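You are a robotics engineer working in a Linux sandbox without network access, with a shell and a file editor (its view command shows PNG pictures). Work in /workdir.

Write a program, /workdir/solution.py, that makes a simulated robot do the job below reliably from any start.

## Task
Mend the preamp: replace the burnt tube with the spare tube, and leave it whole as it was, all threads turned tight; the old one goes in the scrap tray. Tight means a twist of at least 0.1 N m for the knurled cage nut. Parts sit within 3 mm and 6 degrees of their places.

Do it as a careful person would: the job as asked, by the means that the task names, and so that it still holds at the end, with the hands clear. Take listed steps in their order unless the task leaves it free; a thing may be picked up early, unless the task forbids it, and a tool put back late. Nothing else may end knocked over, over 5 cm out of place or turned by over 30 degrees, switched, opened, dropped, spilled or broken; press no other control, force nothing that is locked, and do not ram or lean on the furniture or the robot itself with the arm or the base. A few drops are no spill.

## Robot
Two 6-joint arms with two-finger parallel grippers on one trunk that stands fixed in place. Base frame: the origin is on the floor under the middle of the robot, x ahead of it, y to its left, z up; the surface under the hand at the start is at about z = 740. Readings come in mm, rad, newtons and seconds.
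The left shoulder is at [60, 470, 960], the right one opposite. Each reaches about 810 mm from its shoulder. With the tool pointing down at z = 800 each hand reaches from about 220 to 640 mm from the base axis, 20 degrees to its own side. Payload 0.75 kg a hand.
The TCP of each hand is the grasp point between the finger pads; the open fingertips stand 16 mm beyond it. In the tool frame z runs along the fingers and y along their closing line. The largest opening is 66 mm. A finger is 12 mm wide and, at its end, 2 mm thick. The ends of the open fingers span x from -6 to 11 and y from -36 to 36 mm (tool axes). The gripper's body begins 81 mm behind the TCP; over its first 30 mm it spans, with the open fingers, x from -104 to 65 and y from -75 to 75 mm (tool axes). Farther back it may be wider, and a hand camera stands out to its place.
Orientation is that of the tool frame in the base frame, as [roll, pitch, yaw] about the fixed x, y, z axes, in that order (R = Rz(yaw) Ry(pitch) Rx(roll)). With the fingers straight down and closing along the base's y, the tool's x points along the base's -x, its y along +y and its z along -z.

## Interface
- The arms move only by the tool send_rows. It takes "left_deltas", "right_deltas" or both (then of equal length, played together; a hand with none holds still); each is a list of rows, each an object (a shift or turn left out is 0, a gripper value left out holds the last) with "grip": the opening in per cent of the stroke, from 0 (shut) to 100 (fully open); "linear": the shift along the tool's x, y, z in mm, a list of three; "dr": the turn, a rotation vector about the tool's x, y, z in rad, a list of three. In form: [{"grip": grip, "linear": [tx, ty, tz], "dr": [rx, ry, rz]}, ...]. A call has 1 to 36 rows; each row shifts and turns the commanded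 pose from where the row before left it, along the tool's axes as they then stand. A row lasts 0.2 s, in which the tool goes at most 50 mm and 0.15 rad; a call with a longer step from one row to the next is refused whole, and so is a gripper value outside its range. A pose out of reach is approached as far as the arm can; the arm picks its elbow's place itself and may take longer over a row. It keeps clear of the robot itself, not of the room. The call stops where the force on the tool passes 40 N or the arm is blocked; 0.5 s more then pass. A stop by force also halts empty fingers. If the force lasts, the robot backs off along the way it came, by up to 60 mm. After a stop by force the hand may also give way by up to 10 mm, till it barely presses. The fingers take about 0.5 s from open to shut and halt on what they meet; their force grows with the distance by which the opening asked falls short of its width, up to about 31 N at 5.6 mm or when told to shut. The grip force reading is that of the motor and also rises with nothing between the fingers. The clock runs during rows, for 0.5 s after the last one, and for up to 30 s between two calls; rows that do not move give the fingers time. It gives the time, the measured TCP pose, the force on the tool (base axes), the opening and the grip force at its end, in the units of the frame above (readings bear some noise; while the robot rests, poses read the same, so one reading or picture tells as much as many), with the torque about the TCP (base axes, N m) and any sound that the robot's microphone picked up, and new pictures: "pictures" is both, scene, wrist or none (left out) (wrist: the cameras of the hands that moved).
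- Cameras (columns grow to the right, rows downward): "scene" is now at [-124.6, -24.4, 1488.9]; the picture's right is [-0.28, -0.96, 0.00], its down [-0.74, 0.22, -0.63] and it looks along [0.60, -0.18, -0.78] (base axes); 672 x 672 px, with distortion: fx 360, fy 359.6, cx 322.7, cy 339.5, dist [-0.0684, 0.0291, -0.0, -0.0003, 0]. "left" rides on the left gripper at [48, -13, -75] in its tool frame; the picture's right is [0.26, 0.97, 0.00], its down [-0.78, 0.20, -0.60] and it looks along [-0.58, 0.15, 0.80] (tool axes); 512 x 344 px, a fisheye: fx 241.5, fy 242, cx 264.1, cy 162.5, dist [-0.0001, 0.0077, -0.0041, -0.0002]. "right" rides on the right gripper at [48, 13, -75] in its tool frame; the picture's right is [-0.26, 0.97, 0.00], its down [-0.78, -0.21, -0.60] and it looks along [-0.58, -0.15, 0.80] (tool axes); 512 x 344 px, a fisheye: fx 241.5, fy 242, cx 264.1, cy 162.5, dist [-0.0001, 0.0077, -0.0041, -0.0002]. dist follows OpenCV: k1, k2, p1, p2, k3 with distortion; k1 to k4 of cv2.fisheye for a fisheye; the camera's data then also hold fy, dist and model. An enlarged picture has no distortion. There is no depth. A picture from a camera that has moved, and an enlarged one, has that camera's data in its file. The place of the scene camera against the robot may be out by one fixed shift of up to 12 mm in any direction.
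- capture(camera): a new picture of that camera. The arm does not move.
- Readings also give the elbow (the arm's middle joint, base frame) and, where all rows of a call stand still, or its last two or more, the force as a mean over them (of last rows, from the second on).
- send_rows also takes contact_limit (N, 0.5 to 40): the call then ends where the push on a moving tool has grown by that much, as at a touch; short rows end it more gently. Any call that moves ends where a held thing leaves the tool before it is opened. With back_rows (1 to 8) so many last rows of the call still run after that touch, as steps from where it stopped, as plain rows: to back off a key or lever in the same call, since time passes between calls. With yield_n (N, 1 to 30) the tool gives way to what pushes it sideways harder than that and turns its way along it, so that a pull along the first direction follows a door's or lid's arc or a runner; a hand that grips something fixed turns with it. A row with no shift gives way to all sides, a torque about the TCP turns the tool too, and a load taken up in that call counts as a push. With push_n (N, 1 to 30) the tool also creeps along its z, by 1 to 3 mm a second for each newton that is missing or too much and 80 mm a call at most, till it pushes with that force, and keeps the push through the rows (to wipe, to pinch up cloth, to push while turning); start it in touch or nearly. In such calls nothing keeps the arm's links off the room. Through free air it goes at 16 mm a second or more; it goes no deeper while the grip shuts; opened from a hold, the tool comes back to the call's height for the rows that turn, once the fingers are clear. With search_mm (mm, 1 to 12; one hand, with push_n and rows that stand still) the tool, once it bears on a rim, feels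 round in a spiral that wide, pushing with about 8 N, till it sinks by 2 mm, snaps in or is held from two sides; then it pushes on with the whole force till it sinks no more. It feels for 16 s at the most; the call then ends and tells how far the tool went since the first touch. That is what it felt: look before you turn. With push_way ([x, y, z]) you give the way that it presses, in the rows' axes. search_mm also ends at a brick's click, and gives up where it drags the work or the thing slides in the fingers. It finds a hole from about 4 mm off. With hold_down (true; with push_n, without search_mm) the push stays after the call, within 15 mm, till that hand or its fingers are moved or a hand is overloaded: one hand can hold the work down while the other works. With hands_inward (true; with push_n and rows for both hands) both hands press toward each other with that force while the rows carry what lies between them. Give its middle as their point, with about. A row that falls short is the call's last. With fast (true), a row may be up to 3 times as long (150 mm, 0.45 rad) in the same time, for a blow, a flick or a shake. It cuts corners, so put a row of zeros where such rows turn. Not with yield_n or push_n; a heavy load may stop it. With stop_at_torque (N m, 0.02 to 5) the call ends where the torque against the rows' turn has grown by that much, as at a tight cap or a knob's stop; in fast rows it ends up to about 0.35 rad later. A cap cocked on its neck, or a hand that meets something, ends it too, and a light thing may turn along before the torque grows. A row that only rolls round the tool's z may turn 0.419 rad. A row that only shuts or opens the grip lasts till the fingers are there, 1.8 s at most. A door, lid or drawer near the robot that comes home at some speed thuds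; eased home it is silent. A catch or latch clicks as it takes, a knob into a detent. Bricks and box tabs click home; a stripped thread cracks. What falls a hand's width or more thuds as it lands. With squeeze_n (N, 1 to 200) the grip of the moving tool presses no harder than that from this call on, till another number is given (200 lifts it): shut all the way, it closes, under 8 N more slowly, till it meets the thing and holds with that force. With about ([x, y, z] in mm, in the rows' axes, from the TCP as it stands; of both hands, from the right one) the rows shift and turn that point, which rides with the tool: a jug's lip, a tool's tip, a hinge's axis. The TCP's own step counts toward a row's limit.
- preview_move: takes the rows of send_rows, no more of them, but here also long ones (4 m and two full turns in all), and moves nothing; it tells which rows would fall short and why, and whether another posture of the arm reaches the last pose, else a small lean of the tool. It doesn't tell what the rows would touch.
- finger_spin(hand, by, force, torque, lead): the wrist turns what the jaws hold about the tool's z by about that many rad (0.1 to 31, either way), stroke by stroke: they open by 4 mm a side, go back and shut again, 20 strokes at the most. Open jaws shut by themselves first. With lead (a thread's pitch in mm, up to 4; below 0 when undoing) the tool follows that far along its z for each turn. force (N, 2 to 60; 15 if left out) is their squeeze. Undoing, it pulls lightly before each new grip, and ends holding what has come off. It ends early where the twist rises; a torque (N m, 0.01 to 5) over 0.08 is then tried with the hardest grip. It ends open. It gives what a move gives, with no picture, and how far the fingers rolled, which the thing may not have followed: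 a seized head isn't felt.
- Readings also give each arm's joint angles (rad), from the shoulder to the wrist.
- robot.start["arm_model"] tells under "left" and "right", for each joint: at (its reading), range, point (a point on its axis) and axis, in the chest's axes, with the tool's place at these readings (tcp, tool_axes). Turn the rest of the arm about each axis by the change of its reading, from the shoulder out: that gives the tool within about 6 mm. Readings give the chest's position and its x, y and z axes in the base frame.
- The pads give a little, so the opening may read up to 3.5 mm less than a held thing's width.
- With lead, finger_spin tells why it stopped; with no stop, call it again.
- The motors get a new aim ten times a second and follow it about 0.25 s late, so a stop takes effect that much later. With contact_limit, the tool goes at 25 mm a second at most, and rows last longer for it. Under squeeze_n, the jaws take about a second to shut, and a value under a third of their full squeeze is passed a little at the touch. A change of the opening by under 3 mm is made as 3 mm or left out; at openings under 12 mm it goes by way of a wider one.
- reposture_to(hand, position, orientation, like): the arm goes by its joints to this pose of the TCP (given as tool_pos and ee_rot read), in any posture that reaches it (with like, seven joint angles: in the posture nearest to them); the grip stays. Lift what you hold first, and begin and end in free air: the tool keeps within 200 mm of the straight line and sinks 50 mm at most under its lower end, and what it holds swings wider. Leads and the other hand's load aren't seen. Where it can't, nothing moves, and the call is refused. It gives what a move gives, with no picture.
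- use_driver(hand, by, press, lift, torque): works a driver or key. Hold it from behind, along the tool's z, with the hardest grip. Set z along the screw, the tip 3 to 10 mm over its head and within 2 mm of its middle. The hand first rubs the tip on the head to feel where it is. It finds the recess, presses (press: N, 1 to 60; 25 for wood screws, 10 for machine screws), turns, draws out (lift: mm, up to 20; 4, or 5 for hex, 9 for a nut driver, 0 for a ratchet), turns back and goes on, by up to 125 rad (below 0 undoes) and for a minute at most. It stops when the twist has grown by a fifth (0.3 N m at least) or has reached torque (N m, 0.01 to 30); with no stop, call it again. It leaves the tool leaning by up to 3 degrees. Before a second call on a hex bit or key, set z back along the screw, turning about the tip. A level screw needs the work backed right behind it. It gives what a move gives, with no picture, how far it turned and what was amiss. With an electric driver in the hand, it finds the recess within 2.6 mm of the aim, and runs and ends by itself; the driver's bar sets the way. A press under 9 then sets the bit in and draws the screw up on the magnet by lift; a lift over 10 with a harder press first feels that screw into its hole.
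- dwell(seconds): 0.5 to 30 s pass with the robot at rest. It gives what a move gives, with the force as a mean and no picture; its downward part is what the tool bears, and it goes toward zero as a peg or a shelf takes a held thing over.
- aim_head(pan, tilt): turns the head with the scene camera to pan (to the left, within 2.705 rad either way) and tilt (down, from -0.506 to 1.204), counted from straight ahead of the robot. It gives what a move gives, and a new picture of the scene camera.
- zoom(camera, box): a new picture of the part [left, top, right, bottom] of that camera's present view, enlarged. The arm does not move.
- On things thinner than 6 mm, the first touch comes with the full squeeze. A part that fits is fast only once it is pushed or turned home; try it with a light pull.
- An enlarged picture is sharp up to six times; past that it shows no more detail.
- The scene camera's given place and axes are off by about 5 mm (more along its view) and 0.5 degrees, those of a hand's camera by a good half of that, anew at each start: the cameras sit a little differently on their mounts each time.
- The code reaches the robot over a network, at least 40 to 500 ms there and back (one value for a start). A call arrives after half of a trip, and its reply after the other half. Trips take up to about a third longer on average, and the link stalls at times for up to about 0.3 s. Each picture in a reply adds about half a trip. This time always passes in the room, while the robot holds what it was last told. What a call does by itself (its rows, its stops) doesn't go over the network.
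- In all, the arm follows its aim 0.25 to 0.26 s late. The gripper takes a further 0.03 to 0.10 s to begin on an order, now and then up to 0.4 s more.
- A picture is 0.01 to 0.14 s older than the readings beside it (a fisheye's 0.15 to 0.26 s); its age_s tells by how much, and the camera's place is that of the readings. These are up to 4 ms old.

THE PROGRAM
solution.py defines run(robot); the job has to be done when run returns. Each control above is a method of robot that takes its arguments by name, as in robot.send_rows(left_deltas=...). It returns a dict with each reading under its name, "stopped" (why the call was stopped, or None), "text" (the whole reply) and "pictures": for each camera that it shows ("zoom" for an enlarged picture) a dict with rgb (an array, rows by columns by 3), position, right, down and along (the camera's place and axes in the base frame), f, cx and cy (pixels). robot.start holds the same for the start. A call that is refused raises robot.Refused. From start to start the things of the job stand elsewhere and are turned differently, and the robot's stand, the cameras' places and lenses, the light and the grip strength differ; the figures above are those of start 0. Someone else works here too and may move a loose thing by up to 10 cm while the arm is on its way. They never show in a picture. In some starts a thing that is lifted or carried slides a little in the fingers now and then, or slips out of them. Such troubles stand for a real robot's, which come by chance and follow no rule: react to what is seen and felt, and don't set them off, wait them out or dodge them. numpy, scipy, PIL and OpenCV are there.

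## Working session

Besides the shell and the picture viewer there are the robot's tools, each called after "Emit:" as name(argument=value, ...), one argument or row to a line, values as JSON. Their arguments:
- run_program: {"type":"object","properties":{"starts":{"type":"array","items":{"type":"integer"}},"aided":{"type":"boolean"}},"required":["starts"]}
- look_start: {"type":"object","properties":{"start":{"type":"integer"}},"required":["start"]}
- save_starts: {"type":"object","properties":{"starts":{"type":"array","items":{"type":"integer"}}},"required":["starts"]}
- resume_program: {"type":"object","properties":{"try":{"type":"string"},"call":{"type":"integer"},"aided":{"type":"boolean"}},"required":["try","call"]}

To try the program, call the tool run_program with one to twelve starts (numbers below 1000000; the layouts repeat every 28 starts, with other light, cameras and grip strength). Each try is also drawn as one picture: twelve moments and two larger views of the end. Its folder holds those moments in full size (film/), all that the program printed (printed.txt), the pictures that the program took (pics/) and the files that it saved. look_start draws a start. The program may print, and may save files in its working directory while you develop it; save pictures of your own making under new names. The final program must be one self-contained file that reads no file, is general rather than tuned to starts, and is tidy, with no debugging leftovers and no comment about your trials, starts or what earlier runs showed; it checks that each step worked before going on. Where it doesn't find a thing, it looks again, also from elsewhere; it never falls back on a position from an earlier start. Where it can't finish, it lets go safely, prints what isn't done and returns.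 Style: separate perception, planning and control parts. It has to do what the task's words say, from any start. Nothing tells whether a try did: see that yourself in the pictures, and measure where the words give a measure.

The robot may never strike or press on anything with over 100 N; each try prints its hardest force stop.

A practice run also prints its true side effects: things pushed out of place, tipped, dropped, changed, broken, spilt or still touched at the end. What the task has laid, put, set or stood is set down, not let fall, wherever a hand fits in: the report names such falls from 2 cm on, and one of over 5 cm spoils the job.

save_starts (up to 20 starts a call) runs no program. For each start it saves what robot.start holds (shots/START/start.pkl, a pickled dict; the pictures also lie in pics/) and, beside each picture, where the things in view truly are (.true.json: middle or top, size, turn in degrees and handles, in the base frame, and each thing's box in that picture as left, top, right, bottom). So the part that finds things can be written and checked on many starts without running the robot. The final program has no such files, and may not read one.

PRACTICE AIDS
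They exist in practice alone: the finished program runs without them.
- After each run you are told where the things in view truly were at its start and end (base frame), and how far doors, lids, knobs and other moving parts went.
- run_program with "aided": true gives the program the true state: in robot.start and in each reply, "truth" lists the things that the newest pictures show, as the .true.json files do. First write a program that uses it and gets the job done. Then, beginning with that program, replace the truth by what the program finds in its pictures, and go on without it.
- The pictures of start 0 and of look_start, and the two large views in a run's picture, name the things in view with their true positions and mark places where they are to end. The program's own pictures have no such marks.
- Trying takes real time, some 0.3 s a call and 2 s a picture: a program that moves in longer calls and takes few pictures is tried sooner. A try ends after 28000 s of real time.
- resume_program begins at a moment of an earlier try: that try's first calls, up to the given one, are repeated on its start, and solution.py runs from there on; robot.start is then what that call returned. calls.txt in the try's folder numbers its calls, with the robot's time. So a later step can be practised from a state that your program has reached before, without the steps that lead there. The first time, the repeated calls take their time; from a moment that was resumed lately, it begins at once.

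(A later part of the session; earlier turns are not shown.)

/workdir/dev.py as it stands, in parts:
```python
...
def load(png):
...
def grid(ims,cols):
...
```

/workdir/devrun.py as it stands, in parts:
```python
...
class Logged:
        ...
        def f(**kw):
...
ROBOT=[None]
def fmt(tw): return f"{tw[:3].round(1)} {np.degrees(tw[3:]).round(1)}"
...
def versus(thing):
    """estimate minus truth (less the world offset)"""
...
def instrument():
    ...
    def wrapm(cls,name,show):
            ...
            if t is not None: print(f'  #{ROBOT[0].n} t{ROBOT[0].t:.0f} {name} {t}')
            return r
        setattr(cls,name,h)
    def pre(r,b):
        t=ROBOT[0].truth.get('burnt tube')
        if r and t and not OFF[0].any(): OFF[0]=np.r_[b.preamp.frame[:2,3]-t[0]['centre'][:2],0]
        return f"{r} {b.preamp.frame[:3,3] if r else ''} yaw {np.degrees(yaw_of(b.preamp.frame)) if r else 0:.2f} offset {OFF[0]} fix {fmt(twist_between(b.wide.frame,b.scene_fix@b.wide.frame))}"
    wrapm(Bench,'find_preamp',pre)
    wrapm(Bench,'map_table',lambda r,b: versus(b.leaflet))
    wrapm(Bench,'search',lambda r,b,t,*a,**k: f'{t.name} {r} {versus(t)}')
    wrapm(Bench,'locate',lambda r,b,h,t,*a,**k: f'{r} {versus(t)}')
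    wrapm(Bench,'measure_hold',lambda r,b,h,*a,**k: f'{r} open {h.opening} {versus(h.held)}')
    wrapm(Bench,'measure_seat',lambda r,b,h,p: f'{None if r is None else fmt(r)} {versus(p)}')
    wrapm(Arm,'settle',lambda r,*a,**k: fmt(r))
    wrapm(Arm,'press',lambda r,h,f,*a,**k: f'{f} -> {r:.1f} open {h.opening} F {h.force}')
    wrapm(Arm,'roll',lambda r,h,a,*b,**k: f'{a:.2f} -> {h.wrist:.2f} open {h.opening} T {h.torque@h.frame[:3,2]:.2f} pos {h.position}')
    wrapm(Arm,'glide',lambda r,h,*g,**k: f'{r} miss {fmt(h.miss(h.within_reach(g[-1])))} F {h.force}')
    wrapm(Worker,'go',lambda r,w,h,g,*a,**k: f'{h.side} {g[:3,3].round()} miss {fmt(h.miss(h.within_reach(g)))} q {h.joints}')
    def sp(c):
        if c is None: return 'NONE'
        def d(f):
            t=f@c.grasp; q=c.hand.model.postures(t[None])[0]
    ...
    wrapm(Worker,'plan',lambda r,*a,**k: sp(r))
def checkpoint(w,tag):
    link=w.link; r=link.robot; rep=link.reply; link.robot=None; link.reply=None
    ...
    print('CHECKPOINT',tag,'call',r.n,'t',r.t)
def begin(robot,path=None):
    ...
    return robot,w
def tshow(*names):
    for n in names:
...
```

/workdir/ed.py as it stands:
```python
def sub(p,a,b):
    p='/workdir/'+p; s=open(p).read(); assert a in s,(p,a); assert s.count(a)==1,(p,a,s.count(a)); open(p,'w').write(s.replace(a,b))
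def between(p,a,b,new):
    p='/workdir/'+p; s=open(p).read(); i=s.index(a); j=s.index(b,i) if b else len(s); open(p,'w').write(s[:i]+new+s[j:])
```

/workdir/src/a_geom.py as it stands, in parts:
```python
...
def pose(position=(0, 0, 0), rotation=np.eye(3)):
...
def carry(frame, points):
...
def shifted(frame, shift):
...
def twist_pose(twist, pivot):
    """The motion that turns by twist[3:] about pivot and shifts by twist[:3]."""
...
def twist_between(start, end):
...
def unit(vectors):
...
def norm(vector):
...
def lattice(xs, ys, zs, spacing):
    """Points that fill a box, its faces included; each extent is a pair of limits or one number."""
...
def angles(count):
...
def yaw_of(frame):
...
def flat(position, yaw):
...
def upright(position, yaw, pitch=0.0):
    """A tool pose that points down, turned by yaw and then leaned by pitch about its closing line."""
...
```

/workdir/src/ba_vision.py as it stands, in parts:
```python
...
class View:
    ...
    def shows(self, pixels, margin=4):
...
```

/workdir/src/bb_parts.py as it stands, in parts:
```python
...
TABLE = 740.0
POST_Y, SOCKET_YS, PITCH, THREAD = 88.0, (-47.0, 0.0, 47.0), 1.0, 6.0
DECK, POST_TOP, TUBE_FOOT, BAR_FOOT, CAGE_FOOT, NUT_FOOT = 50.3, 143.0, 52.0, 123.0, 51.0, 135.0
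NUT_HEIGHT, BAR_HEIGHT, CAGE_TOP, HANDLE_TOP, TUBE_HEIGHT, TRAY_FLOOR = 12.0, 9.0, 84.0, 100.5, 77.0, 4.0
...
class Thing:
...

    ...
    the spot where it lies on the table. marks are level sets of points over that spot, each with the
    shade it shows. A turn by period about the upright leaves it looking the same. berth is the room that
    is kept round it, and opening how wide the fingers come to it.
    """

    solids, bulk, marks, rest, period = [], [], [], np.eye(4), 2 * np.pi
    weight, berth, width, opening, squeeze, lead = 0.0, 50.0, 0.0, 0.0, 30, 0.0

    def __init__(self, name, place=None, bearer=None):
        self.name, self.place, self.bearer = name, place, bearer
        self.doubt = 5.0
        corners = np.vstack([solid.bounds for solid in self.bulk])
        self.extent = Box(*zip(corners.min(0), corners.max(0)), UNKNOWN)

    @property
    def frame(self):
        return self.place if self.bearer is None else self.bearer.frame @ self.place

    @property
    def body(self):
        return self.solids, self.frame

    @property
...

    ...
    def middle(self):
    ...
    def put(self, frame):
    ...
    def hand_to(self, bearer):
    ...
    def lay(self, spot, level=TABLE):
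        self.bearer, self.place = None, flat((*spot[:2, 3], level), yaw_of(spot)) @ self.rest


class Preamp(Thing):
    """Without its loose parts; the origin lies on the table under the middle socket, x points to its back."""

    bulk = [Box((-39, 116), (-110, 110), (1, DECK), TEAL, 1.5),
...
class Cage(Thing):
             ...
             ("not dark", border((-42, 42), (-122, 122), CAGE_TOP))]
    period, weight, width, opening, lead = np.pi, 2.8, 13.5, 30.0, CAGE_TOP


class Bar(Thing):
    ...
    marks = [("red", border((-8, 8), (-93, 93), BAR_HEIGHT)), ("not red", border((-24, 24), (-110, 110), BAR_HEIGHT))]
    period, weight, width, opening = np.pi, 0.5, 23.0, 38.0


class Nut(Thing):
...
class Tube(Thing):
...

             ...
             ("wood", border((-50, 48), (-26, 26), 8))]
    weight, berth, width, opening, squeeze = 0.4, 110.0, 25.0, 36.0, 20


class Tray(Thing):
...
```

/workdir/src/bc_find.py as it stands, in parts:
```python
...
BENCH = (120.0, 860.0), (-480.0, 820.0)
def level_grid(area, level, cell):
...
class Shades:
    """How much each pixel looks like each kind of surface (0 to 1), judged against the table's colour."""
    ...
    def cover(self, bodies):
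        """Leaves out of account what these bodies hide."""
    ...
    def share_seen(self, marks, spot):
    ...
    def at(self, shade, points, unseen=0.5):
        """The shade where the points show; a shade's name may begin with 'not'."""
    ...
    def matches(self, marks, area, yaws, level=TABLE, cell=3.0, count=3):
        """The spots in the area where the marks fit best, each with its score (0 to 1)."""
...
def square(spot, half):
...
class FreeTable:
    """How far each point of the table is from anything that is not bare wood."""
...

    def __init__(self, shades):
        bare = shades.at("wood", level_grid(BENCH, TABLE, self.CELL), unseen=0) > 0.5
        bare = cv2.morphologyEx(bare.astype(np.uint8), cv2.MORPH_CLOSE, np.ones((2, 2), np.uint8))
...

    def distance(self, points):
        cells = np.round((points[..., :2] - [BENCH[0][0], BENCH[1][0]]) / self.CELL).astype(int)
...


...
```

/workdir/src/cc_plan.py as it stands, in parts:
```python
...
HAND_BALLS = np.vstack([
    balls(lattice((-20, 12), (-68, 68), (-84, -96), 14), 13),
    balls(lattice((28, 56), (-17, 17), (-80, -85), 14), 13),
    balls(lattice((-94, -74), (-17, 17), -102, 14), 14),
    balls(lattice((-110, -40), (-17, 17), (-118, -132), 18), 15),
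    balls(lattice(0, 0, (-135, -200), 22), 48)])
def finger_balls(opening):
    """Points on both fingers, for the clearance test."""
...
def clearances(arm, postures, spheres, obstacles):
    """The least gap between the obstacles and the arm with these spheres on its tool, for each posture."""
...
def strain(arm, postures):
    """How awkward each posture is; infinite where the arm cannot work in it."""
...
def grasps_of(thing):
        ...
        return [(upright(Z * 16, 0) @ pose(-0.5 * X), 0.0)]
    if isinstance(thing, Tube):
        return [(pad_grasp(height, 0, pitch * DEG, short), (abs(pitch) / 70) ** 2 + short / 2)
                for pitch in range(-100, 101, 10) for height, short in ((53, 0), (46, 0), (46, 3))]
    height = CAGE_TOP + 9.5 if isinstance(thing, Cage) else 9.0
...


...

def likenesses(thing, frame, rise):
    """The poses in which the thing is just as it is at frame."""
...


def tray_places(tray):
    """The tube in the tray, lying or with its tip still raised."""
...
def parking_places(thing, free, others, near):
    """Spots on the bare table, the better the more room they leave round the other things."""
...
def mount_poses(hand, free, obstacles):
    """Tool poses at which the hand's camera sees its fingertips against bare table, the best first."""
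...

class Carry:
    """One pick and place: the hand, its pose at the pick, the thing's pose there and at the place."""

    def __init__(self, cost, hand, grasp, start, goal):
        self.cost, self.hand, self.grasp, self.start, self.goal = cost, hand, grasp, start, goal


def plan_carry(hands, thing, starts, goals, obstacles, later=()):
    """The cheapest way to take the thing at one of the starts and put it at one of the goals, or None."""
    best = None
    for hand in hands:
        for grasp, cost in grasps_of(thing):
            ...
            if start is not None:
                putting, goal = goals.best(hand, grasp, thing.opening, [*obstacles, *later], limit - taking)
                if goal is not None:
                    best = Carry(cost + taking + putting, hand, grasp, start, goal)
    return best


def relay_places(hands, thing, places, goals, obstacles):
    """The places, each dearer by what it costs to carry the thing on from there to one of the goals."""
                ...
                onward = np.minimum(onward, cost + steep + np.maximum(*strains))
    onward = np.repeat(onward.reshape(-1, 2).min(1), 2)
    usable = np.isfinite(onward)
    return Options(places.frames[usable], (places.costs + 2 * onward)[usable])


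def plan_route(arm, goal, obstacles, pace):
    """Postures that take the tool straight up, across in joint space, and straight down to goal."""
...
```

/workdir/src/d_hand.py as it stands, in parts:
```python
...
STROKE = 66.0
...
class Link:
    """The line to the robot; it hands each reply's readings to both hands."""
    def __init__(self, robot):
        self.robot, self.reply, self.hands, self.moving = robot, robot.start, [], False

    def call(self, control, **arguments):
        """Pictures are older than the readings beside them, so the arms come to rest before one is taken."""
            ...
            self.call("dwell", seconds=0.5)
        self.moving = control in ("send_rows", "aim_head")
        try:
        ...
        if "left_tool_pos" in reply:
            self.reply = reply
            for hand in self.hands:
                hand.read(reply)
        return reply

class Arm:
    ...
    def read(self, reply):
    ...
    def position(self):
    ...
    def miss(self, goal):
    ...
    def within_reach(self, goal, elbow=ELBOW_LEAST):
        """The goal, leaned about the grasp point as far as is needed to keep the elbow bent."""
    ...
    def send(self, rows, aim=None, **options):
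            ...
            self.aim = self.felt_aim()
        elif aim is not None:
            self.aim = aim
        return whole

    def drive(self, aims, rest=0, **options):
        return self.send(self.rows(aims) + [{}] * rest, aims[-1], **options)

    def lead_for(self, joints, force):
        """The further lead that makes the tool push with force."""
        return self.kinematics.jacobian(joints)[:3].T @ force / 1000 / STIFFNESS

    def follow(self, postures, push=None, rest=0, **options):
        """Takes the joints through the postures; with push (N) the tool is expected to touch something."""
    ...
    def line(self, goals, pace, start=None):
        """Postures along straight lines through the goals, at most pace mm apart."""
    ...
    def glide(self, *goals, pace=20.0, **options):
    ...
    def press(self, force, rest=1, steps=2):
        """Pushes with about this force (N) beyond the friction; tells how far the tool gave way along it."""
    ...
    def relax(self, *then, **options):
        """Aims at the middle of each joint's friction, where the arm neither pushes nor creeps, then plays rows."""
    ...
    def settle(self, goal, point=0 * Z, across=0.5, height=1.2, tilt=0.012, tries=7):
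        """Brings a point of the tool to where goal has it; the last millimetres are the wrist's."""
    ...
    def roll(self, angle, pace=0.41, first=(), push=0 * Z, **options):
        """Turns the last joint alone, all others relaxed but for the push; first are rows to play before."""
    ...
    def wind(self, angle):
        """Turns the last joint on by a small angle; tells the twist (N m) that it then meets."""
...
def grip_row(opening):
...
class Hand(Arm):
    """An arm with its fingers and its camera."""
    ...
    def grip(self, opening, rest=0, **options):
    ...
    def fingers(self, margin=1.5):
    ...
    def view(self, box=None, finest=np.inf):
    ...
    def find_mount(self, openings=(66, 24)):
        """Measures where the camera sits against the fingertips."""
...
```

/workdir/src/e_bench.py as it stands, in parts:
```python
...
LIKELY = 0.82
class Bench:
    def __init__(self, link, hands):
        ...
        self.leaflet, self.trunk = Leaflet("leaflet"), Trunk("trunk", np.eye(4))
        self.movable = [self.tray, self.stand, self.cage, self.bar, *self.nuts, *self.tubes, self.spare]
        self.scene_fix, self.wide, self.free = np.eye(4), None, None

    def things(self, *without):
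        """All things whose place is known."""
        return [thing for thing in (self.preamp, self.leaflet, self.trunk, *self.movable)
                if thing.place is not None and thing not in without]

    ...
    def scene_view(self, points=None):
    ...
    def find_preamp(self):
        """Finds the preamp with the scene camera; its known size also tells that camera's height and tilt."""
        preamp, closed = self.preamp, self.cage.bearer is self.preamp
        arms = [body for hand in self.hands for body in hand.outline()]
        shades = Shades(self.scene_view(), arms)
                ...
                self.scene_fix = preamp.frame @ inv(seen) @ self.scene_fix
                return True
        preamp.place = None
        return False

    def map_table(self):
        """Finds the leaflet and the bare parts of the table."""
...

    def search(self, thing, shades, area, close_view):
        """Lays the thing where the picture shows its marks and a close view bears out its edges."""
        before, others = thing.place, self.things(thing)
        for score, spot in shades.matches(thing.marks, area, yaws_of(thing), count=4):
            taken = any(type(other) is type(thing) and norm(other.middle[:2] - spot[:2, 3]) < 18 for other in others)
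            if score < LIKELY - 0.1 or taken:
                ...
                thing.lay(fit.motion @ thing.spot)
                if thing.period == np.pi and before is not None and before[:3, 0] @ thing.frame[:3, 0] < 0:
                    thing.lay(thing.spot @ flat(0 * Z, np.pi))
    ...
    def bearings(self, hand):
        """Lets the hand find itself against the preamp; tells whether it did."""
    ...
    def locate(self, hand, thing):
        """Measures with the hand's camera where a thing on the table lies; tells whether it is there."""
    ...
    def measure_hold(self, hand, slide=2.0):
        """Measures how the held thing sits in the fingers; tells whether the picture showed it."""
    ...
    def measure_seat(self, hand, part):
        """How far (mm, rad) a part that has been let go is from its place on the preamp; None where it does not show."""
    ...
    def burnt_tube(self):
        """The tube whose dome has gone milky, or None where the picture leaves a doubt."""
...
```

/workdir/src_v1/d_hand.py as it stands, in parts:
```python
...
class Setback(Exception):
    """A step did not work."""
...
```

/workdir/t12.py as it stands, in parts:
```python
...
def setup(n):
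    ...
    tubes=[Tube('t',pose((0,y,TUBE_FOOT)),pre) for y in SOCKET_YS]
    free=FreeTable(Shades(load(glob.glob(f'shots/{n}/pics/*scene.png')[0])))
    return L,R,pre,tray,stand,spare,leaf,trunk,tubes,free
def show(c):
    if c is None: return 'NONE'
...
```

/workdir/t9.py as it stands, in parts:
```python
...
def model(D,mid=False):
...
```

```bash
cd /workdir && cp -r src src_v2 && python - <<'E'
from ed import *
# ---- parts
sub('src/bb_parts.py','''    shade it shows. A turn by period about the upright leaves it looking the same. berth is the room that
    is kept round it, and opening how wide the fingers come to it.
    """

    solids, bulk, marks, rest, period = [], [], [], np.eye(4), 2 * np.pi
    weight, berth, width, opening, squeeze, lead = 0.0, 50.0, 0.0, 0.0, 30, 0.0

    def __init__(self, name, place=None, bearer=None):
        self.name, self.place, self.bearer = name, place, bearer
        self.doubt = 5.0
''','''    shade it shows. A turn by period about the upright leaves it looking the same. berth is the room that
    is kept round it, and opening how wide the fingers come to it. A part of the preamp has a seat there:
    it is clear of the rest rise mm above it, begins to fit entry mm above it with its point at the height
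    lead, and goes home under the presses (N).
    """

    solids, bulk, marks, rest, period = [], [], [], np.eye(4), 2 * np.pi
    weight, berth, width, opening, squeeze = 0.0, 50.0, 0.0, 0.0, 30
    rise, entry, lead, presses = 45.0, 0.0, 0.0, ()

    def __init__(self, name, place=None, bearer=None):
        self.name, self.place, self.bearer = name, place, bearer
        self.seat, self.seated = None if bearer is None else place.copy(), bearer is not None
        self.doubt, self.last = 5.0, None
''')
sub('src/bb_parts.py','''        self.bearer, self.place = None, flat((*spot[:2, 3], level), yaw_of(spot)) @ self.rest
''','''        self.bearer, self.place = None, flat((*spot[:2, 3], level), yaw_of(spot)) @ self.rest

    def lose(self):
        self.last = self.frame
        self.bearer, self.place, self.seated = None, None, False
''')
sub('src/bb_parts.py','''    period, weight, width, opening, lead = np.pi, 2.8, 13.5, 30.0, CAGE_TOP
''','''    period, weight, width, opening = np.pi, 2.8, 13.5, 30.0
    rise, entry, lead, presses = 105.0, 10.0, CAGE_TOP, (4, 6)
''')
sub('src/bb_parts.py','''    period, weight, width, opening = np.pi, 0.5, 23.0, 38.0
''','''    period, weight, width, opening = np.pi, 0.5, 23.0, 38.0
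    entry, presses = 20.0, (2, 4)
''')
sub('src/bb_parts.py','''    weight, berth, width, opening, squeeze = 0.4, 110.0, 25.0, 36.0, 20
''','''    weight, berth, width, opening, squeeze = 0.4, 110.0, 25.0, 36.0, 20
    entry, presses = 11.0, (4, 8, 11, 14)
''')
# ---- free table
between('src/bc_find.py','    def __init__(self, shades):\n        bare','    def distance(self, points):','''    def __init__(self):
        self.grid = level_grid(BENCH, TABLE, self.CELL)
        self.bare, self.room = np.zeros(self.grid.shape[:2]), np.zeros(self.grid.shape[:2])

    def update(self, shades):
        self.bare = shades.at("wood", self.grid, unseen=self.bare)
        bare = cv2.morphologyEx((self.bare > 0.5).astype(np.uint8), cv2.MORPH_CLOSE, np.ones((2, 2), np.uint8))
        bare[[0, -1], :], bare[:, [0, -1]] = 0, 0
        self.room = cv2.distanceTransform(bare, cv2.DIST_L2, 5) * self.CELL

''')
# ---- planning
sub('src/cc_plan.py','''def likenesses(thing, frame, rise):''','''def likenesses(thing, frame, rise=45.0):''')
sub('src/cc_plan.py','''class Carry:
    """One pick and place: the hand, its pose at the pick, the thing's pose there and at the place."""

    def __init__(self, cost, hand, grasp, start, goal):
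        self.cost, self.hand, self.grasp, self.start, self.goal = cost, hand, grasp, start, goal


def plan_carry(hands, thing, starts, goals, obstacles, later=()):
    """The cheapest way to take the thing at one of the starts and put it at one of the goals, or None."""
    best = None
''','''def lookout(hands, point, obstacles):
    """The hand and the tool pose from which its camera best sees round a point of the table, or None."""
    best = (np.inf, None)
    turns = np.array([upright(0 * Z, yaw, pitch * DEG) for yaw in angles(8) for pitch in (-25, 0, 25)])
    for hand in hands:
        poses = shifted(turns, point) @ pose(-hand.mount[:3, 3] - 320 * unit((-0.25, 0, 1)))
        postures = hand.model.postures(poses)
        slant = 1 + poses[:, 2, :3] @ unit((-0.25, 0, 1))
        costs = strain(hand, postures) + 12 * slant + np.abs(postures - hand.joints).sum(1) / 12
        costs[clearances(hand, postures, np.vstack([HAND_BALLS, finger_balls(66)]), obstacles) < 35] = np.inf
        if costs.min() < best[0]:
            best = costs.min(), (hand, poses[costs.argmin()])
    return best[1]


class Carry:
    """One pick and place: the thing is taken as if turned by turn, with the tool at grasp in that frame."""

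    def __init__(self, cost, hand, turn, grasp, goal):
        self.cost, self.hand, self.turn, self.grasp, self.goal = cost, hand, turn, grasp, goal


def plan_carry(hands, thing, goals, obstacles):
    """The cheapest way to take the thing and put it at one of the goals, or None."""
    best, starts = None, likenesses(thing, thing.frame, thing.rise if thing.bearer else 45.0)
''')
sub('src/cc_plan.py','''[*obstacles, *later], limit - taking)
                if goal is not None:
                    best = Carry(cost + taking + putting, hand, grasp, start, goal)''','''obstacles, limit - taking)
                if goal is not None:
                    best = Carry(cost + taking + putting, hand, inv(thing.frame) @ start, grasp, goal)''')
sub('src/cc_plan.py','''    onward = np.repeat(onward.reshape(-1, 2).min(1), 2)
''','''    if isinstance(thing, Tube):
        onward = np.repeat(onward.reshape(-1, 2).min(1), 2)
''')
# ---- link
sub('src/d_hand.py','''        self.robot, self.reply, self.hands, self.moving = robot, robot.start, [], False
''','''        self.robot, self.reply, self.hands, self.moving, self.sounds = robot, robot.start, [], False, ""
''')
sub('src/d_hand.py','''            self.reply = reply
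            for hand''','''            self.reply = reply
            self.sounds += "".join(line for line in reply["text"].splitlines() if line.startswith("heard"))
            for hand''')
sub('src/d_hand.py','''        elif aim is not None:
            self.aim = aim
        return whole
''','''        elif aim is not None:
            self.aim = aim
        if self.held and not self.feels(self.held):
            self.held.lose()
            name, self.held = self.held.name, None
            raise Setback(f"the {name} has slipped out of the fingers")
        return whole

    def feels(self, thing):
        return self.opening > thing.width - 5
''')
# ---- bench
sub('src/e_bench.py','''        self.movable = [''','''        self.spare.seat = self.tubes[1].seat
        self.movable = [''')
sub('src/e_bench.py',"np.eye(4), None, None","np.eye(4), None, FreeTable()")
between('src/e_bench.py','    def map_table(self):','    def search(self','''    def find_leaflet(self):
        shades = Shades(self.scene_view(), self.covers(self.leaflet))
        behind = square(self.preamp.frame @ pose(X * 230), 170)
        yaws = yaw_of(self.preamp.frame) + np.arange(-36, 37, 4) * DEG
        self.leaflet.lay(shades.matches(self.leaflet.marks, behind, yaws, cell=4, count=1)[0][1])

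    def survey(self):
        """Checks with the scene camera that what lies on the table is still there, and looks for what is not."""
        shades = Shades(self.scene_view(), self.covers())
        self.free.update(shades)
        for thing in self.movable:
            if thing.bearer is not None:
                continue
            shades.cover(self.covers(thing))
            if thing.place is not None:
                yaws = yaw_of(thing.spot) + np.array([-6, 0, 6]) * DEG
                if (shades.share_seen(thing.marks, thing.spot) < 0.85
                        or shades.matches(thing.marks, square(thing.spot, 9), yaws, count=1)[0][0] > LIKELY):
                    continue
            self.search(thing, shades, BENCH, self.scene_view)

    def scan(self, hand, thing, point):
        """Looks for a thing round a point of the table with a hand's camera."""
        covers = [(other.bulk, other.frame) for other in self.things(thing) if other.middle[2] > TABLE + 40]
        return self.search(thing, Shades(hand.view(), [*covers, hand.fingers(3)]), square(pose(point), 220), hand.close_view)

''')
sub('src/e_bench.py','''        before, others = thing.place, self.things(thing)
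''','''        before, others = thing.place, self.things(thing)
        last = thing.last if before is None else before
''')
sub('src/e_bench.py',"and before is not None and before[:3, 0]","and last is not None and last[:3, 0]")
E
cat > src/f_job.py <<'E'


# ======================================================================
# Control: the moves that the job is made of
# ======================================================================

WRIST_END, NUT_IN_HAND, AWKWARD = 2.8, np.array([0.7, 0, 11.0]), 3.5


class Worker:
    def __init__(self, robot):
        self.link = Link(robot)
        self.hands = [Hand(self.link, side) for side in ("left", "right")]
        self.bench = Bench(self.link, self.hands)

    # ---- getting about

    @staticmethod
    def home_of(hand):
        return upright((250, 550 * hand.sign, 1080), 0)

    def at_home(self, hand):
        return norm(hand.miss(self.home_of(hand))[:3]) < 40

    def travel(self, hand, goal):
        """Takes the hand to goal round all known things, the other hand having gone out of its way."""
        for other in self.hands:
            if other is not hand and not self.at_home(other):
                self.go(other, self.home_of(other))
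        self.go(hand, goal)

    def go(self, hand, goal):
        obstacles = [] if self.bench.preamp.place is None else self.bench.obstacles()
        pace = 26.0 if hand.held else 40.0
        for _ in range(3):
            if hand.follow(plan_route(hand, goal, obstacles, pace)):
                return
            if self.link.reply["stopped"]:
                break
        raise Setback(f"the {hand.side} arm was stopped on its way: {self.link.reply['stopped']}")

    def withdraw(self):
        for hand in self.hands:
            if not self.at_home(hand):
                self.go(hand, self.home_of(hand))

    # ---- finding things

    def find_preamp(self):
        self.withdraw()
        for pan, tilt in ((0.25, 0.95), (0.0, 0.85), (0.4, 1.05), (-0.3, 1.0)):
            self.link.call("aim_head", pan=pan, tilt=tilt)
            if self.bench.find_preamp():
                return
        raise Setback("the preamp was not found")

    def calibrate(self, hand):
        """Measures the hand's camera against its fingers, and the arm against the preamp."""
        bench = self.bench
        for station in mount_poses(hand, bench.free, bench.obstacles())[:4]:
            self.travel(hand, station)
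            if hand.find_mount():
                break
        else:
            raise Setback(f"the {hand.side} camera does not see its fingers")
        sightings = 0
        for back, height, yaw in ((40, 270, 0), (40, 240, -60), (80, 290, -30), (60, 260, 40)):
            self.travel(hand, upright(carry(bench.preamp.frame, (-back, 60 * hand.sign, height)), yaw * DEG * hand.sign))
            sightings += bench.bearings(hand)
            if sightings == 2:
                return
        raise Setback(f"the {hand.side} camera does not see the preamp")

    def find(self, thing):
        """Makes sure of a thing's place: by the scene camera, else by the hands' cameras from several sides."""
        bench = self.bench
        bench.survey()
        if thing.place is None and not all(map(self.at_home, self.hands)):
            self.withdraw()
            bench.survey()
        near = bench.preamp.middle * Y if thing.last is None else thing.last[:3, 3]
        points = lattice((200, 560), (-260, 580), TABLE, 210)
        for point in sorted(points, key=lambda point: norm((point - near)[:2]))[:8]:
            if thing.place is not None:
                return
            station = lookout([hand for hand in self.hands if not hand.held], point, bench.obstacles())
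            if station:
                station[0].grip(STROKE)
                self.travel(*station)
                bench.scan(station[0], thing, point)
        if thing.place is None:
            raise Setback(f"the {thing.name} was not found")

    def sight(self, hand, thing):
        """Looks at a thing from where the hand is, before it comes nearer."""
        if thing.bearer is self.bench.preamp:
            if not self.bench.bearings(hand):
                raise Setback("the preamp is not where it was")
        elif not self.bench.locate(hand, thing):
            thing.lose()
            raise Setback(f"the {thing.name} is not where it was")

    def look(self, hand):
        """Measures the held thing against the fingers and the hand against the preamp."""
        self.bench.measure_hold(hand)
        self.sight(hand, self.bench.tubes[0])

    # ---- taking and putting

    def reach(self, hand, thing, grasp):
        """Brings the open fingers round a thing, looking as they come."""
        hand.grip(thing.opening)
        self.travel(hand, shifted(thing.frame @ grasp, Z * 55))
        self.sight(hand, thing)
        hand.glide(shifted(thing.frame @ grasp, Z * 27), pace=10)
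        self.sight(hand, thing)
        hand.glide(thing.frame @ grasp, pace=5)
        hand.settle(thing.frame @ grasp, across=0.9, height=1.2, tilt=0.02, tries=3)

    def clasp(self, hand, thing):
        hand.relax(grip_row(0), squeeze_n=thing.squeeze)
        self.check_grip(hand, thing)

    @staticmethod
    def check_grip(hand, thing):
        if abs(hand.opening - thing.width) > 3.5:
            raise Setback(f"the {thing.name} is not between the fingers")

    @staticmethod
    def comes_free(hand, forces):
        """Pulls upwards with these forces in turn; where the thing stays, the hand goes back to where it was."""
        start = hand.frame
        for force in forces:
            for _ in range(3):
                rise = hand.press(force * Z)
                if hand.position[2] > start[2, 3] + 11:
                    return True
                if rise < 1.5:
                    break
        hand.glide(start, pace=4)
        return False

    def take(self, thing, plan):
        hand, rise, plugged = plan.hand, thing.rise if thing.bearer else 45.0, thing.seated and isinstance(thing, Tube)
        self.reach(hand, thing, plan.turn @ plan.grasp)
        start = thing.frame @ plan.turn @ plan.grasp
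        self.clasp(hand, thing)
        offset = (inv(hand.frame) @ start)[:3, 3] * [1, 0, 1]
        if plugged and not self.comes_free(hand, (4, 7, 10, 14, 18)):
            raise Setback("the tube does not come out of its socket")
        hand.held, thing.bearer, thing.place, thing.seated = thing, hand, pose(offset) @ inv(plan.grasp), False
        hand.glide(shifted(start, Z * 12), shifted(start, Z * rise), pace=8)
        self.bench.measure_hold(hand)

    def parking(self, thing):
        bench = self.bench
        return parking_places(thing, bench.free, bench.obstacles(thing, bench.trunk), bench.preamp.middle)

    def best_for(self, hand, places):
        """The best of the places for the held thing as it is held, or None."""
        return places.best(hand, inv(hand.held.place), hand.held.opening, self.bench.obstacles())[1]

    def fetch(self, thing, goals, hands):
        """Takes a thing up in a grip that suits one of the goals, by way of a handier spot on the table if need be."""
        if thing.bearer in self.hands:
            if thing.bearer in hands and self.best_for(thing.bearer, goals) is not None:
                return thing.bearer
            self.set_down(thing.bearer, self.parking(thing))
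        obstacles = self.bench.obstacles(thing)
        plan = plan_carry(hands, thing, goals, obstacles)
        if plan is None or plan.cost > AWKWARD and thing.bearer is None:
            places = relay_places(hands, thing, self.parking(thing), goals, obstacles)
            relay = plan_carry(self.hands, thing, places, obstacles)
            if relay and (plan is None or relay.cost < 1.5 * plan.cost):
                self.take(thing, relay)
                self.set_down(relay.hand, places)
                plan = plan_carry(hands, thing, goals, obstacles)
        if plan is None:
            raise Setback(f"no hand can carry the {thing.name}")
        self.take(thing, plan)
        return plan.hand

    def release(self, hand, bearer):
        thing, hand.held = hand.held, None
        thing.hand_to(bearer)
        hand.relax(grip_row(thing.opening), {})
        hand.glide(shifted(hand.frame, Z * 40), pace=12)

    def set_down(self, hand, places, vessel=None):
        """Sets the held thing down at the best of the places, on the table or in a vessel, and lets go once it bears."""
        thing, goal = hand.held, self.best_for(hand, places)
        if goal is None:
            raise Setback(f"there is no place for the {thing.name}")
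        self.travel(hand, shifted(goal @ inv(thing.place), Z * 45))
        self.bench.measure_hold(hand)
        if vessel:
            place = inv(vessel.frame) @ goal
            self.sight(hand, vessel)
            goal = vessel.frame @ place
            hand.glide(shifted(goal @ inv(thing.place), Z * 35), pace=8)
        tool = goal @ inv(thing.place)
        hand.glide(shifted(tool, Z * 9), pace=8)
        hand.glide(shifted(tool, -2 * Z), pace=3, push=-Z * (thing.weight + 0.7), rest=1)
        if hand.miss(tool)[2] < -8:
            raise Setback(f"something is in the way of the {thing.name}")
        self.release(hand, vessel)
        if not vessel:
            thing.lay(thing.spot)
            thing.doubt = 3.0

    def seat(self, hand, places):
        """Lowers the held part into its seat on the preamp and presses it home."""
        part, preamp, goal = hand.held, self.bench.preamp, self.best_for(hand, places)
        if goal is None:
            raise Setback(f"the {part.name} cannot be put in as it is held")
        place = inv(preamp.frame) @ goal

        def tool(height, aside=0 * Z):
            return shifted(preamp.frame @ place, Z * height + aside) @ inv(part.place)

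        self.travel(hand, tool(part.rise))
        self.look(hand)
        if isinstance(part, Cage):
            hand.settle(tool(part.rise), across=1.0, height=3, tilt=0.012, tries=3)
        for aside in (0 * Z, 0 * Z, 1.2 * X, -1.2 * X, 1.2 * Y, -1.2 * Y):
            hand.glide(tool(part.entry + 6), pace=7)
            self.look(hand)
            hand.settle(tool(part.entry + 4, aside), carry(part.place, Z * part.lead), across=0.5, height=2, tilt=0.008)
            self.link.sounds = ""
            hand.glide(tool(0, aside), pace=2.5, rest=1)
            if self.press_home(hand, place):
                break
        else:
            raise Setback(f"the {part.name} does not go home")
        self.release(hand, preamp)
        part.place, preamp.doubt = place, 1.5
        self.check_seat(hand, part)

    def press_home(self, hand, place):
        """Presses the held part down; a tube is home when it snaps in, any other part when it is seen to be down."""
        part = hand.held
        for force in part.presses:
            if "snap" not in self.link.sounds:
                hand.press(-force * Z)
        hand.relax({})
        if isinstance(part, Tube):
            return "snap" in self.link.sounds
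        self.look(hand)
        amiss = twist_between(self.bench.preamp.frame @ place, part.frame)
        return amiss[2] < 4 and norm(amiss[3:]) < 0.04

    def check_seat(self, hand, part):
        amiss = self.bench.measure_seat(hand, part)
        part.seated = amiss is None or (norm(amiss[:3]) < 4 and norm(amiss[3:]) < 0.05)
        if not part.seated:
            part.put(twist_pose(amiss, part.middle) @ part.frame)
            raise Setback(f"the {part.name} does not sit in its place")

    # ---- the nuts

    def over_post(self, hand, nut, height, wrist, point=NUT_IN_HAND):
        """The tool with this point of it on the nut's post and its last joint at wrist, as upright as its reach allows."""
        goal = carry(self.bench.preamp.frame, (*nut.seat[:2, 3], height))
        tool = upright(goal, 0)
        for _ in range(4):
            tool = hand.within_reach(shifted(tool, goal - carry(tool, point)))
            tool = tool @ flat(0 * Z, hand.sign * hand.model.postures(tool[None])[0, 5] - wrist)
        return shifted(tool, goal - carry(tool, point))

    def hand_for(self, nut):
        spot = carry(self.bench.preamp.frame, nut.seat[:3, 3])
        return min(self.hands, key=lambda hand: norm(spot - hand.kinematics.shoulder))

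    def grip_on_post(self, hand, nut, wrist):
        return self.over_post(hand, nut, NUT_FOOT + NUT_HEIGHT / 2 + 0.45 * (nut.place[2, 3] - NUT_FOOT), wrist)

    def regrip(self, hand, nut, wrist):
        """Shuts the fingers on a nut on its post with the last joint at wrist, coming from afar or from the last stroke."""
        if norm(hand.miss(self.grip_on_post(hand, nut, wrist))[:3]) > 15:
            self.reach(hand, nut, inv(nut.frame) @ self.grip_on_post(hand, nut, wrist))
        else:
            hand.roll(wrist - hand.wrist, first=[grip_row(nut.opening)])
        hand.settle(self.grip_on_post(hand, nut, wrist), NUT_IN_HAND, across=0.8, height=1.4, tilt=0.03)
        self.clasp(hand, nut)

    @staticmethod
    def count_turn(nut, angle):
        nut.place[2, 3] = np.clip(nut.place[2, 3] + PITCH * angle / (2 * np.pi), NUT_FOOT, NUT_FOOT + THREAD)

    def unscrew(self, nut):
        """Turns a nut off its post and lifts it clear; tells the hand that holds it."""
        hand, nut.seated = self.hand_for(nut), False
        for _ in range(12):
            self.regrip(hand, nut, -WRIST_END)
            start, grasp = hand.wrist, inv(nut.frame) @ hand.frame
            hand.roll(WRIST_END - start)
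            self.check_grip(hand, nut)
            self.count_turn(nut, hand.wrist - start)
            if nut.place[2, 3] > NUT_FOOT + THREAD - 0.9 and self.comes_free(hand, (4, 5.5)):
                break
        else:
            raise Setback(f"the {nut.name} does not come off")
        hand.held, nut.bearer, nut.place = nut, hand, inv(upright(Z * grasp[2, 3], 0))
        hand.glide(shifted(hand.frame, Z * 25), pace=10)
        self.bench.measure_hold(hand)

    def screw_on(self, hand):
        """Sets the held nut on its post and turns it till its thread holds against a pull."""
        nut = hand.held

        def tool(foot):
            return self.over_post(hand, nut, foot, WRIST_END, carry(nut.place, 0 * Z))

        self.travel(hand, tool(POST_TOP + 28))
        self.look(hand)
        for push in (5, 6.5, 8, 8, 10):
            hand.glide(tool(POST_TOP + 6), pace=7)
            self.look(hand)
            hand.settle(tool(POST_TOP + 3), carry(nut.place, 0 * Z), across=0.4, height=1.5, tilt=0.02)
            hand.glide(tool(NUT_FOOT + THREAD - 2), pace=2, rest=1)
            hand.press(-push * Z)
            hand.roll(-WRIST_END - hand.wrist, pace=0.25, push=-push * Z, stop_at_torque=0.2)
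            if not self.comes_free(hand, (3, 4.5)):
                break
            hand.roll(WRIST_END - hand.wrist)
        else:
            raise Setback(f"the thread of the {nut.name} does not take")
        hand.held, nut.bearer, nut.place = None, self.bench.preamp, shifted(nut.seat, Z * (THREAD - 0.9))

    def tighten(self, nut):
        """Runs a nut down in strokes; the last bit goes in small steps, and a fresh grip has to meet the same twist."""
        hand = self.hand_for(nut)
        for _ in range(12):
            self.regrip(hand, nut, WRIST_END)
            start = hand.wrist
            run = min(2 * np.pi * (nut.place[2, 3] - NUT_FOOT) / PITCH - 2.0, start + WRIST_END)
            if run > 0.3:
                hand.roll(-run, pace=0.35, stop_at_torque=0.08)
            tight = self.wind_up(hand, nut)
            self.count_turn(nut, hand.wrist - start)
            if tight:
                self.regrip(hand, nut, hand.wrist + 1.0)
                if max(hand.wind(-0.12) for _ in range(3)) > 0.14:
                    break
        else:
            raise Setback(f"the {nut.name} does not come tight")
        hand.relax(grip_row(nut.opening), {})
        hand.glide(shifted(hand.frame, Z * 40), pace=12)
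        nut.place, nut.seated, self.bench.preamp.doubt = nut.seat.copy(), True, 1.5

    def wind_up(self, hand, nut):
        """Turns on in small steps to the end of the stroke; tells whether the twist has risen to that of a tight nut."""
        twists = [0.0, 0.0]
        while hand.wrist > 0.2 - WRIST_END and len(twists) < 32:
            self.check_grip(hand, nut)
            twists.append(hand.wind(-0.2))
            if min(twists[-3:]) > 0.12 or min(twists[-2:]) > 0.17:
                return True
        return False
E
cat > src/g_job.py <<'E'


# ======================================================================
# Control: the job, step by step
# ======================================================================

TRIES_PER_STEP = 4


class Job(Worker):
    """Picks each step from where the parts are, so that it can go on after any setback."""

    def __init__(self, robot):
        super().__init__(robot)
        self.uncalibrated, self.burnt = list(self.hands), None

    def steps_left(self):
        """What remains to be done, in its order: each step's name, its method and that method's arguments."""
        bench, steps = self.bench, []
        if self.uncalibrated:
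            steps.append(("find the things on the bench", self.orient))
        if not bench.spare.seated:
            steps += [(f"take the {part.name} off", self.remove, part)
                      for part in (*bench.nuts, bench.cage, bench.bar) if part.bearer is not None]
        if self.burnt is None or self.burnt.bearer is not bench.tray:
            steps.append(("lay the burnt tube in the scrap tray", self.scrap))
        for part in (bench.spare, bench.bar, bench.cage):
            if steps or not part.seated:
                steps.append((f"fit the {part.name}", self.fit, part))
        opened = bool(steps)
        return steps + [(f"screw the {nut.name} tight", self.fasten, nut)
                        for nut in bench.nuts[::-1] if opened or not nut.seated]

    def orient(self):
        bench = self.bench
        self.find_preamp()
        bench.find_leaflet()
        bench.survey()
        bench.preamp.doubt = 0.2
        while self.uncalibrated:
            self.calibrate(self.uncalibrated[0])
            self.uncalibrated.pop(0)
        for thing in (bench.spare, bench.tray):
            if thing.place is None:
                self.find(thing)

    def remove(self, part):
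        if isinstance(part, Nut) and part.bearer is self.bench.preamp:
            self.unscrew(part)
        self.bench.survey()
        places = self.parking(part)
        self.set_down(self.fetch(part, places, self.hands), places)

    def scrap(self):
        bench = self.bench
        if self.burnt is None:
            self.withdraw()
            self.burnt = bench.burnt_tube()
            if self.burnt is None:
                raise Setback("the burnt tube cannot be told from the others")
            bench.spare.seat = self.burnt.seat
        self.find(bench.tray)
        if self.burnt.place is None:
            self.find(self.burnt)
        places = tray_places(bench.tray)
        self.set_down(self.fetch(self.burnt, places, self.hands), places, bench.tray)

    def fit(self, part):
        self.find(part)
        places = likenesses(part, self.bench.preamp.frame @ part.seat, part.rise)
        self.seat(self.fetch(part, places, self.hands), places)

    def fasten(self, nut):
        if nut.bearer is not self.bench.preamp:
            self.find(nut)
            self.screw_on(self.fetch(nut, self.parking(nut), [self.hand_for(nut)]))
        self.tighten(nut)

    def recover(self):
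        """After a setback: lets go of what is not being carried, clears the view and looks at the preamp afresh."""
        for hand in self.hands:
            if not hand.held and hand.squeeze > 5:
                hand.relax(grip_row(hand.opening + 11), {})
        self.find_preamp()
        self.bench.preamp.doubt = 3.0

    def work(self):
        failures, shaken = [], False
        while self.steps_left():
            name, step, *arguments = self.steps_left()[0]
            if failures.count(name) == TRIES_PER_STEP:
                return
            try:
                if shaken:
                    self.recover()
                shaken = False
                step(*arguments)
            except Setback as setback:
                print(f"Setback while trying to {name}: {setback}.")
                failures.append(name)
                shaken = True

    def leave(self):
        """Sets down whatever is still held and takes the hands away."""
        for hand in self.hands:
            try:
                if hand.held:
                    self.set_down(hand, self.parking(hand.held))
                elif hand.squeeze > 5:
                    hand.relax(grip_row(hand.opening + 11), {})
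                if not self.at_home(hand):
                    self.go(hand, self.home_of(hand))
            except Setback as setback:
                print(f"The {hand.side} hand is not clear: {setback}.")


def run(robot):
    job = Job(robot)
    job.work()
    job.leave()
    left = [name for name, *_ in job.steps_left()]
    print("Not done: " + "; ".join(left) + "." if left else "The preamp is mended.")
E
python - <<'E'
import sys; sys.path.insert(0,'/workdir')
from ed import *
sub('src/e_bench.py','''        self.spare.seat = self.tubes[1].seat
''','')
sub('src/f_job.py','''    def sight(self, hand, thing):
        """Looks at a thing from where the hand is, before it comes nearer."""
        if thing.bearer is self.bench.preamp:''','''    def sight(self, hand, thing):
        """Looks at a thing from where the hand is, before it comes nearer."""
        if self.bench.preamp in (thing, thing.bearer):''')
sub('src/f_job.py','self.sight(hand, self.bench.tubes[0])','self.sight(hand, self.bench.preamp)')
sub('src/f_job.py','''"""Turns a nut off its post and lifts it clear; tells the hand that holds it."""''','''"""Turns a nut off its post and lifts it clear."""''')
sub('src/e_bench.py','''                return True
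        preamp.place = None
''','''                return True
        preamp.place = before
''')
sub('src/e_bench.py','''        preamp, closed = self.preamp, self.cage.bearer is self.preamp
''','''        preamp, before, closed = self.preamp, self.preamp.place, self.cage.bearer is self.preamp
''')
sub('src/e_bench.py','''        return [thing for thing in (self.preamp, self.leaflet, self.trunk, *self.movable)
                if thing.place is not None and thing not in without]''','''        return [thing for thing in (self.preamp, self.leaflet, self.trunk, *self.movable)
                if thing.known and thing not in without]''')
sub('src/bb_parts.py','''    @property
    def frame(self):
        return self.place if''','''    @property
    def known(self):
        return self.place is not None and (not isinstance(self.bearer, Thing) or self.bearer.known)

    @property
    def frame(self):
        return self.place if''')
sub('src/f_job.py','''        obstacles = [] if self.bench.preamp.place is None else self.bench.obstacles()
        pace = 26.0 if hand.held else 40.0
''','''        obstacles, pace = self.bench.obstacles(), 26.0 if hand.held else 40.0
''')
s=open('/workdir/t12.py').read()
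s=s[:s.index("def show(c)")].replace("free=FreeTable(Shades(load(glob.glob(f'shots/{n}/pics/*scene.png')[0])))","free=FreeTable(); free.update(Shades(load(glob.glob(f'shots/{n}/pics/*scene.png')[0])))")+'''
def show(c,th):
    if c is None: return 'NONE'
    def d(f):
        t=f@c.grasp; q=c.hand.model.postures(t[None])[0]
        return f"{t[:3,3].round()} lean {np.degrees(np.arccos(-t[2,2])):.0f} az {np.degrees(np.arctan2(-t[1,2],-t[0,2])):.0f} cam{'up' if t[2,0]>0 else 'dn'} e{q[2]:.1f} r{q[3]:.1f}"
    return f"{c.hand.side[0]} {c.cost:.1f}: {d(th.frame@c.turn)} -> {d(c.goal)}"
if __name__=='__main__':
  for n in range(14):
    L,R,pre,tray,stand,spare,leaf,trunk,tubes,free=setup(n); H=(L,R); print(n,pre.frame[:2,3])
    base=[pre,tray,stand,leaf,trunk]
    cage=Cage('cage',pose(Z*CAGE_FOOT),pre); bar=Bar('bar',pose(Z*BAR_FOOT),pre)
    c=plan_carry(H,cage,parking_places(cage,free,base[:4]+[spare],pre.frame[:3,3]),base+[spare])
    cage.bearer=None; cage.place=c.goal; base.append(cage)
    c=plan_carry(H,bar,parking_places(bar,free,base[:4]+[spare,cage],pre.frame[:3,3]),base+[spare])
    bar.bearer=None; bar.place=c.goal; base.append(bar)
    base+=[tubes[0],tubes[2]]
    goals=likenesses(tubes[1],tubes[1].frame)
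    c=plan_carry(H,spare,goals,base); print('  spare',show(c,spare))
    if c is None or c.cost>2.5:
        t0=time.time()
        pl=relay_places(H,spare,parking_places(spare,free,[b for b in base if b is not trunk],pre.middle),goals,base)
        c=plan_carry(H,spare,pl,base); print('    relay',show(c,spare),round(time.time()-t0,1))
        if c:
            spare.lay(c.goal@inv(spare.rest)) if c.goal[2,0]<0 else spare.lay(c.goal@flat(0*Z,np.pi)@inv(spare.rest))
            print('    then ',show(plan_carry(H,spare,goals,base),spare))
'''
open('/workdir/t12.py','w').write(s)
E
python t12.py
```

```text
0 [357. -40.]
  spare r 6.5: [211.  38. 759.] lean 29 az -45 camup e1.4 r0.7 -> [350. -40. 850.] lean 70 az -180 camdn e1.7 r-1.5
    relay r 9.2: [211.  38. 759.] lean 29 az -45 camup e1.4 r0.7 -> [ 307. -271.  759.] lean 23 az 30 camup e1.9 r0.1 3.0
    then  r 1.7: [ 307. -271.  759.] lean 23 az 30 camup e1.9 r0.1 -> [350. -40. 850.] lean 70 az -180 camdn e1.7 r-1.5
1 [407.  60.]
  spare l 4.8: [333. 385. 757.] lean 43 az 122 camup e2.6 r1.9 -> [402.  60. 852.] lean 50 az -180 camdn e1.6 r-1.2
    relay l 6.2: [344. 371. 761.] lean 7 az -48 camup e2.2 r-0.1 -> [470. 399. 761.] lean 8 az 90 camup e1.8 r0.2 2.8
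    then  l 1.3: [470. 385. 761.] lean 43 az -90 camdn e1.6 r-0.7 -> [399.  60. 848.] lean 50 az -180 camup e1.7 r-1.2
2 [457.  60.]
  spare l 1.1: [448. 388. 757.] lean 43 az 71 camup e1.7 r0.7 -> [452.  60. 852.] lean 50 az -180 camdn e1.5 r-1.2
3 [457.  60.]
  spare l 3.0: [345.  52. 761.] lean 13 az -99 camup e1.1 r-0.1 -> [450.  60. 842.] lean 80 az -180 camdn e1.6 r-1.8
    relay l 6.2: [345.  52. 761.] lean 13 az -99 camup e1.1 r-0.1 -> [296.  -3. 761.] lean 13 az 60 camup e1.4 r0.2 2.3
    then  l 1.4: [299.   2. 761.] lean 43 az 60 camdn e1.6 r1.1 -> [449.  60. 848.] lean 50 az -180 camup e1.5 r-1.2
4 [407.  60.]
  spare NONE
    relay l 7.1: [547. 278. 761.] lean 8 az 172 camup e1.4 r-0.0 -> [438. 281. 761.] lean 8 az 60 camup e1.8 r0.2 2.3
    then  l 1.8: [432. 271. 761.] lean 23 az -120 camdn e1.8 r-0.5 -> [399.  60. 845.] lean 70 az -180 camup e1.7 r-1.6
5 [407.  60.]
  spare l 6.2: [289. 198. 761.] lean 13 az 133 camdn e2.2 r-0.0 -> [399.  60. 844.] lean 80 az -180 camup e1.7 r-1.7
    relay l 7.0: [290. 197. 761.] lean 3 az 133 camdn e2.1 r-0.0 -> [584. 601. 761.] lean 3 az -120 camdn e1.2 r-0.0 2.4
    then  l 3.0: [586. 604. 762.] lean 23 az -120 camdn e1.4 r-0.5 -> [399.  60. 838.] lean 70 az -180 camup e1.7 r-1.6
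6 [457. -40.]
  spare r 2.6: [293. -62. 762.] lean 23 az -163 camdn e1.8 r-0.6 -> [449. -40. 838.] lean 70 az -180 camup e1.5 r-1.6
    relay r 5.5: [295. -62. 762.] lean 13 az -163 camdn e1.7 r-0.3 -> [ 290. -245.  762.] lean 13 az 90 camdn e2.1 r-0.2 2.5
    then  r 1.0: [ 290. -230.  757.] lean 43 az 90 camup e1.7 r-0.4 -> [452. -40. 852.] lean 50 az -180 camdn e1.4 r-1.1
7 [407.  10.]
  spare l 4.4: [328. 115. 758.] lean 34 az 93 camup e2.1 r1.4 -> [401.  10. 851.] lean 60 az -180 camdn e1.4 r-1.3
    relay l 8.2: [325.  99. 761.] lean 9 az 154 camdn e1.8 r-0.1 -> [557. 369. 761.] lean 3 az -120 camdn e1.4 r-0.1 2.6
    then  l 1.4: [551. 358. 761.] lean 43 az -120 camdn e1.5 r-0.9 -> [399.  10. 848.] lean 50 az -180 camup e1.4 r-1.1
8 [457. 110.]
  spare l 2.2: [372. 319. 761.] lean 23 az -74 camdn e1.9 r-0.3 -> [449. 110. 845.] lean 70 az -180 camup e1.8 r-1.8
9 [457. 110.]
  spare l 1.5: [336.  82. 761.] lean 42 az -144 camdn e1.4 r-0.8 -> [449. 110. 848.] lean 50 az -180 camup e1.7 r-1.3
10 [407.  60.]
  spare l 1.7: [431. 251. 761.] lean 43 az 23 camdn e1.2 r0.5 -> [399.  60. 848.] lean 50 az -180 camup e1.7 r-1.2
11 [357.  10.]
  spare NONE
    relay l 7.0: [256.  78. 761.] lean 3 az -35 camdn e1.7 r0.0 -> [587. 378. 761.] lean 2 az 120 camdn e1.2 r0.0 3.0
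    then  l 3.5: [580. 391. 758.] lean 32 az 120 camup e1.6 r0.8 -> [351.  10. 851.] lean 60 az -180 camdn e1.5 r-1.3
12 [457. 160.]
  spare l 5.8: [306. 299. 761.] lean 9 az -125 camup e2.3 r-0.3 -> [449. 160. 840.] lean 90 az -180 camdn e2.0 r-2.1
    relay l 7.1: [306. 301. 761.] lean 8 az -20 camup e2.2 r0.0 -> [525. 472. 761.] lean 7 az -60 camup e1.5 r-0.1 2.1
    then  l 2.7: [522. 476. 761.] lean 22 az 120 camdn e1.7 r0.6 -> [449. 160. 845.] lean 70 az -180 camup e2.0 r-1.9
13 [457. 110.]
  spare l 1.5: [436. 348. 758.] lean 33 az 39 camup e1.6 r0.4 -> [451. 110. 851.] lean 60 az -180 camdn e1.8 r-1.6
```

```bash
cd /workdir && python - <<'E'
from ed import *
sub('devrun.py',"wrapm(Bench,'map_table',lambda r,b: versus(b.leaflet))","wrapm(Bench,'find_leaflet',lambda r,b: versus(b.leaflet))")
between('devrun.py',"    def sp(c):","def checkpoint",'''    def sp(c,th):
        if c is None: return 'NONE'
        def d(f):
            t=f@c.grasp; q=c.hand.model.postures(t[None])[0]
            return f"{t[:3,3].round()} lean {np.degrees(np.arccos(-t[2,2])):.0f} az {np.degrees(np.arctan2(-t[1,2],-t[0,2])):.0f} cam{'up' if t[2,0]>0 else 'dn'} e{q[2]:.1f} r{q[3]:.1f}"
        return f"{th.name} {c.hand.side[0]} {c.cost:.1f}: {d(th.frame@c.turn)} -> {d(c.goal)}"
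    wrapm(dev,'plan_carry',lambda r,h,th,*a,**k: sp(r,th))
    wrapm(Arm,'wind',lambda r,h,a: f'{h.wrist:.2f} T {r:.3f} open {h.opening} sq {h.squeeze} pos {h.position}')
    wrapm(Worker,'press_home',lambda r,w,h,p: f'{r} {fmt(twist_between(w.bench.preamp.frame@p,h.held.frame))}')
    wrapm(Worker,'clasp',lambda r,w,h,t: f'open {h.opening} sq {h.squeeze} {versus(t)}')
    wrapm(dev,'mottle',lambda r,*a: f'{r:.2f}')
    def stepwrap(name):
        g=getattr(Job,name)
        def h(w,*a):
            print('=====',name,*[x.name for x in a]); checkpoint(w,f'{ROBOT[0].n:03}')
            return g(w,*a)
        setattr(Job,name,h)
    for name in ('orient','remove','scrap','fit','fasten','recover','leave'): stepwrap(name)
''')
sub('devrun.py',"def tshow(",'''def go(robot,ck=None):
    robot,w=begin(robot,ck)
    if ck and getattr(w,'link').reply is not None: pass
    w.work(); w.leave()
    print('LEFT',[s[0] for s in w.steps_left()],'t',robot.t)
def tshow(''')
E
cat > solution.py <<'E'
import sys; sys.path.insert(0,'/workdir')
from devrun import go
def run(robot):
    go(robot)
E
```

```text
(no output)
```

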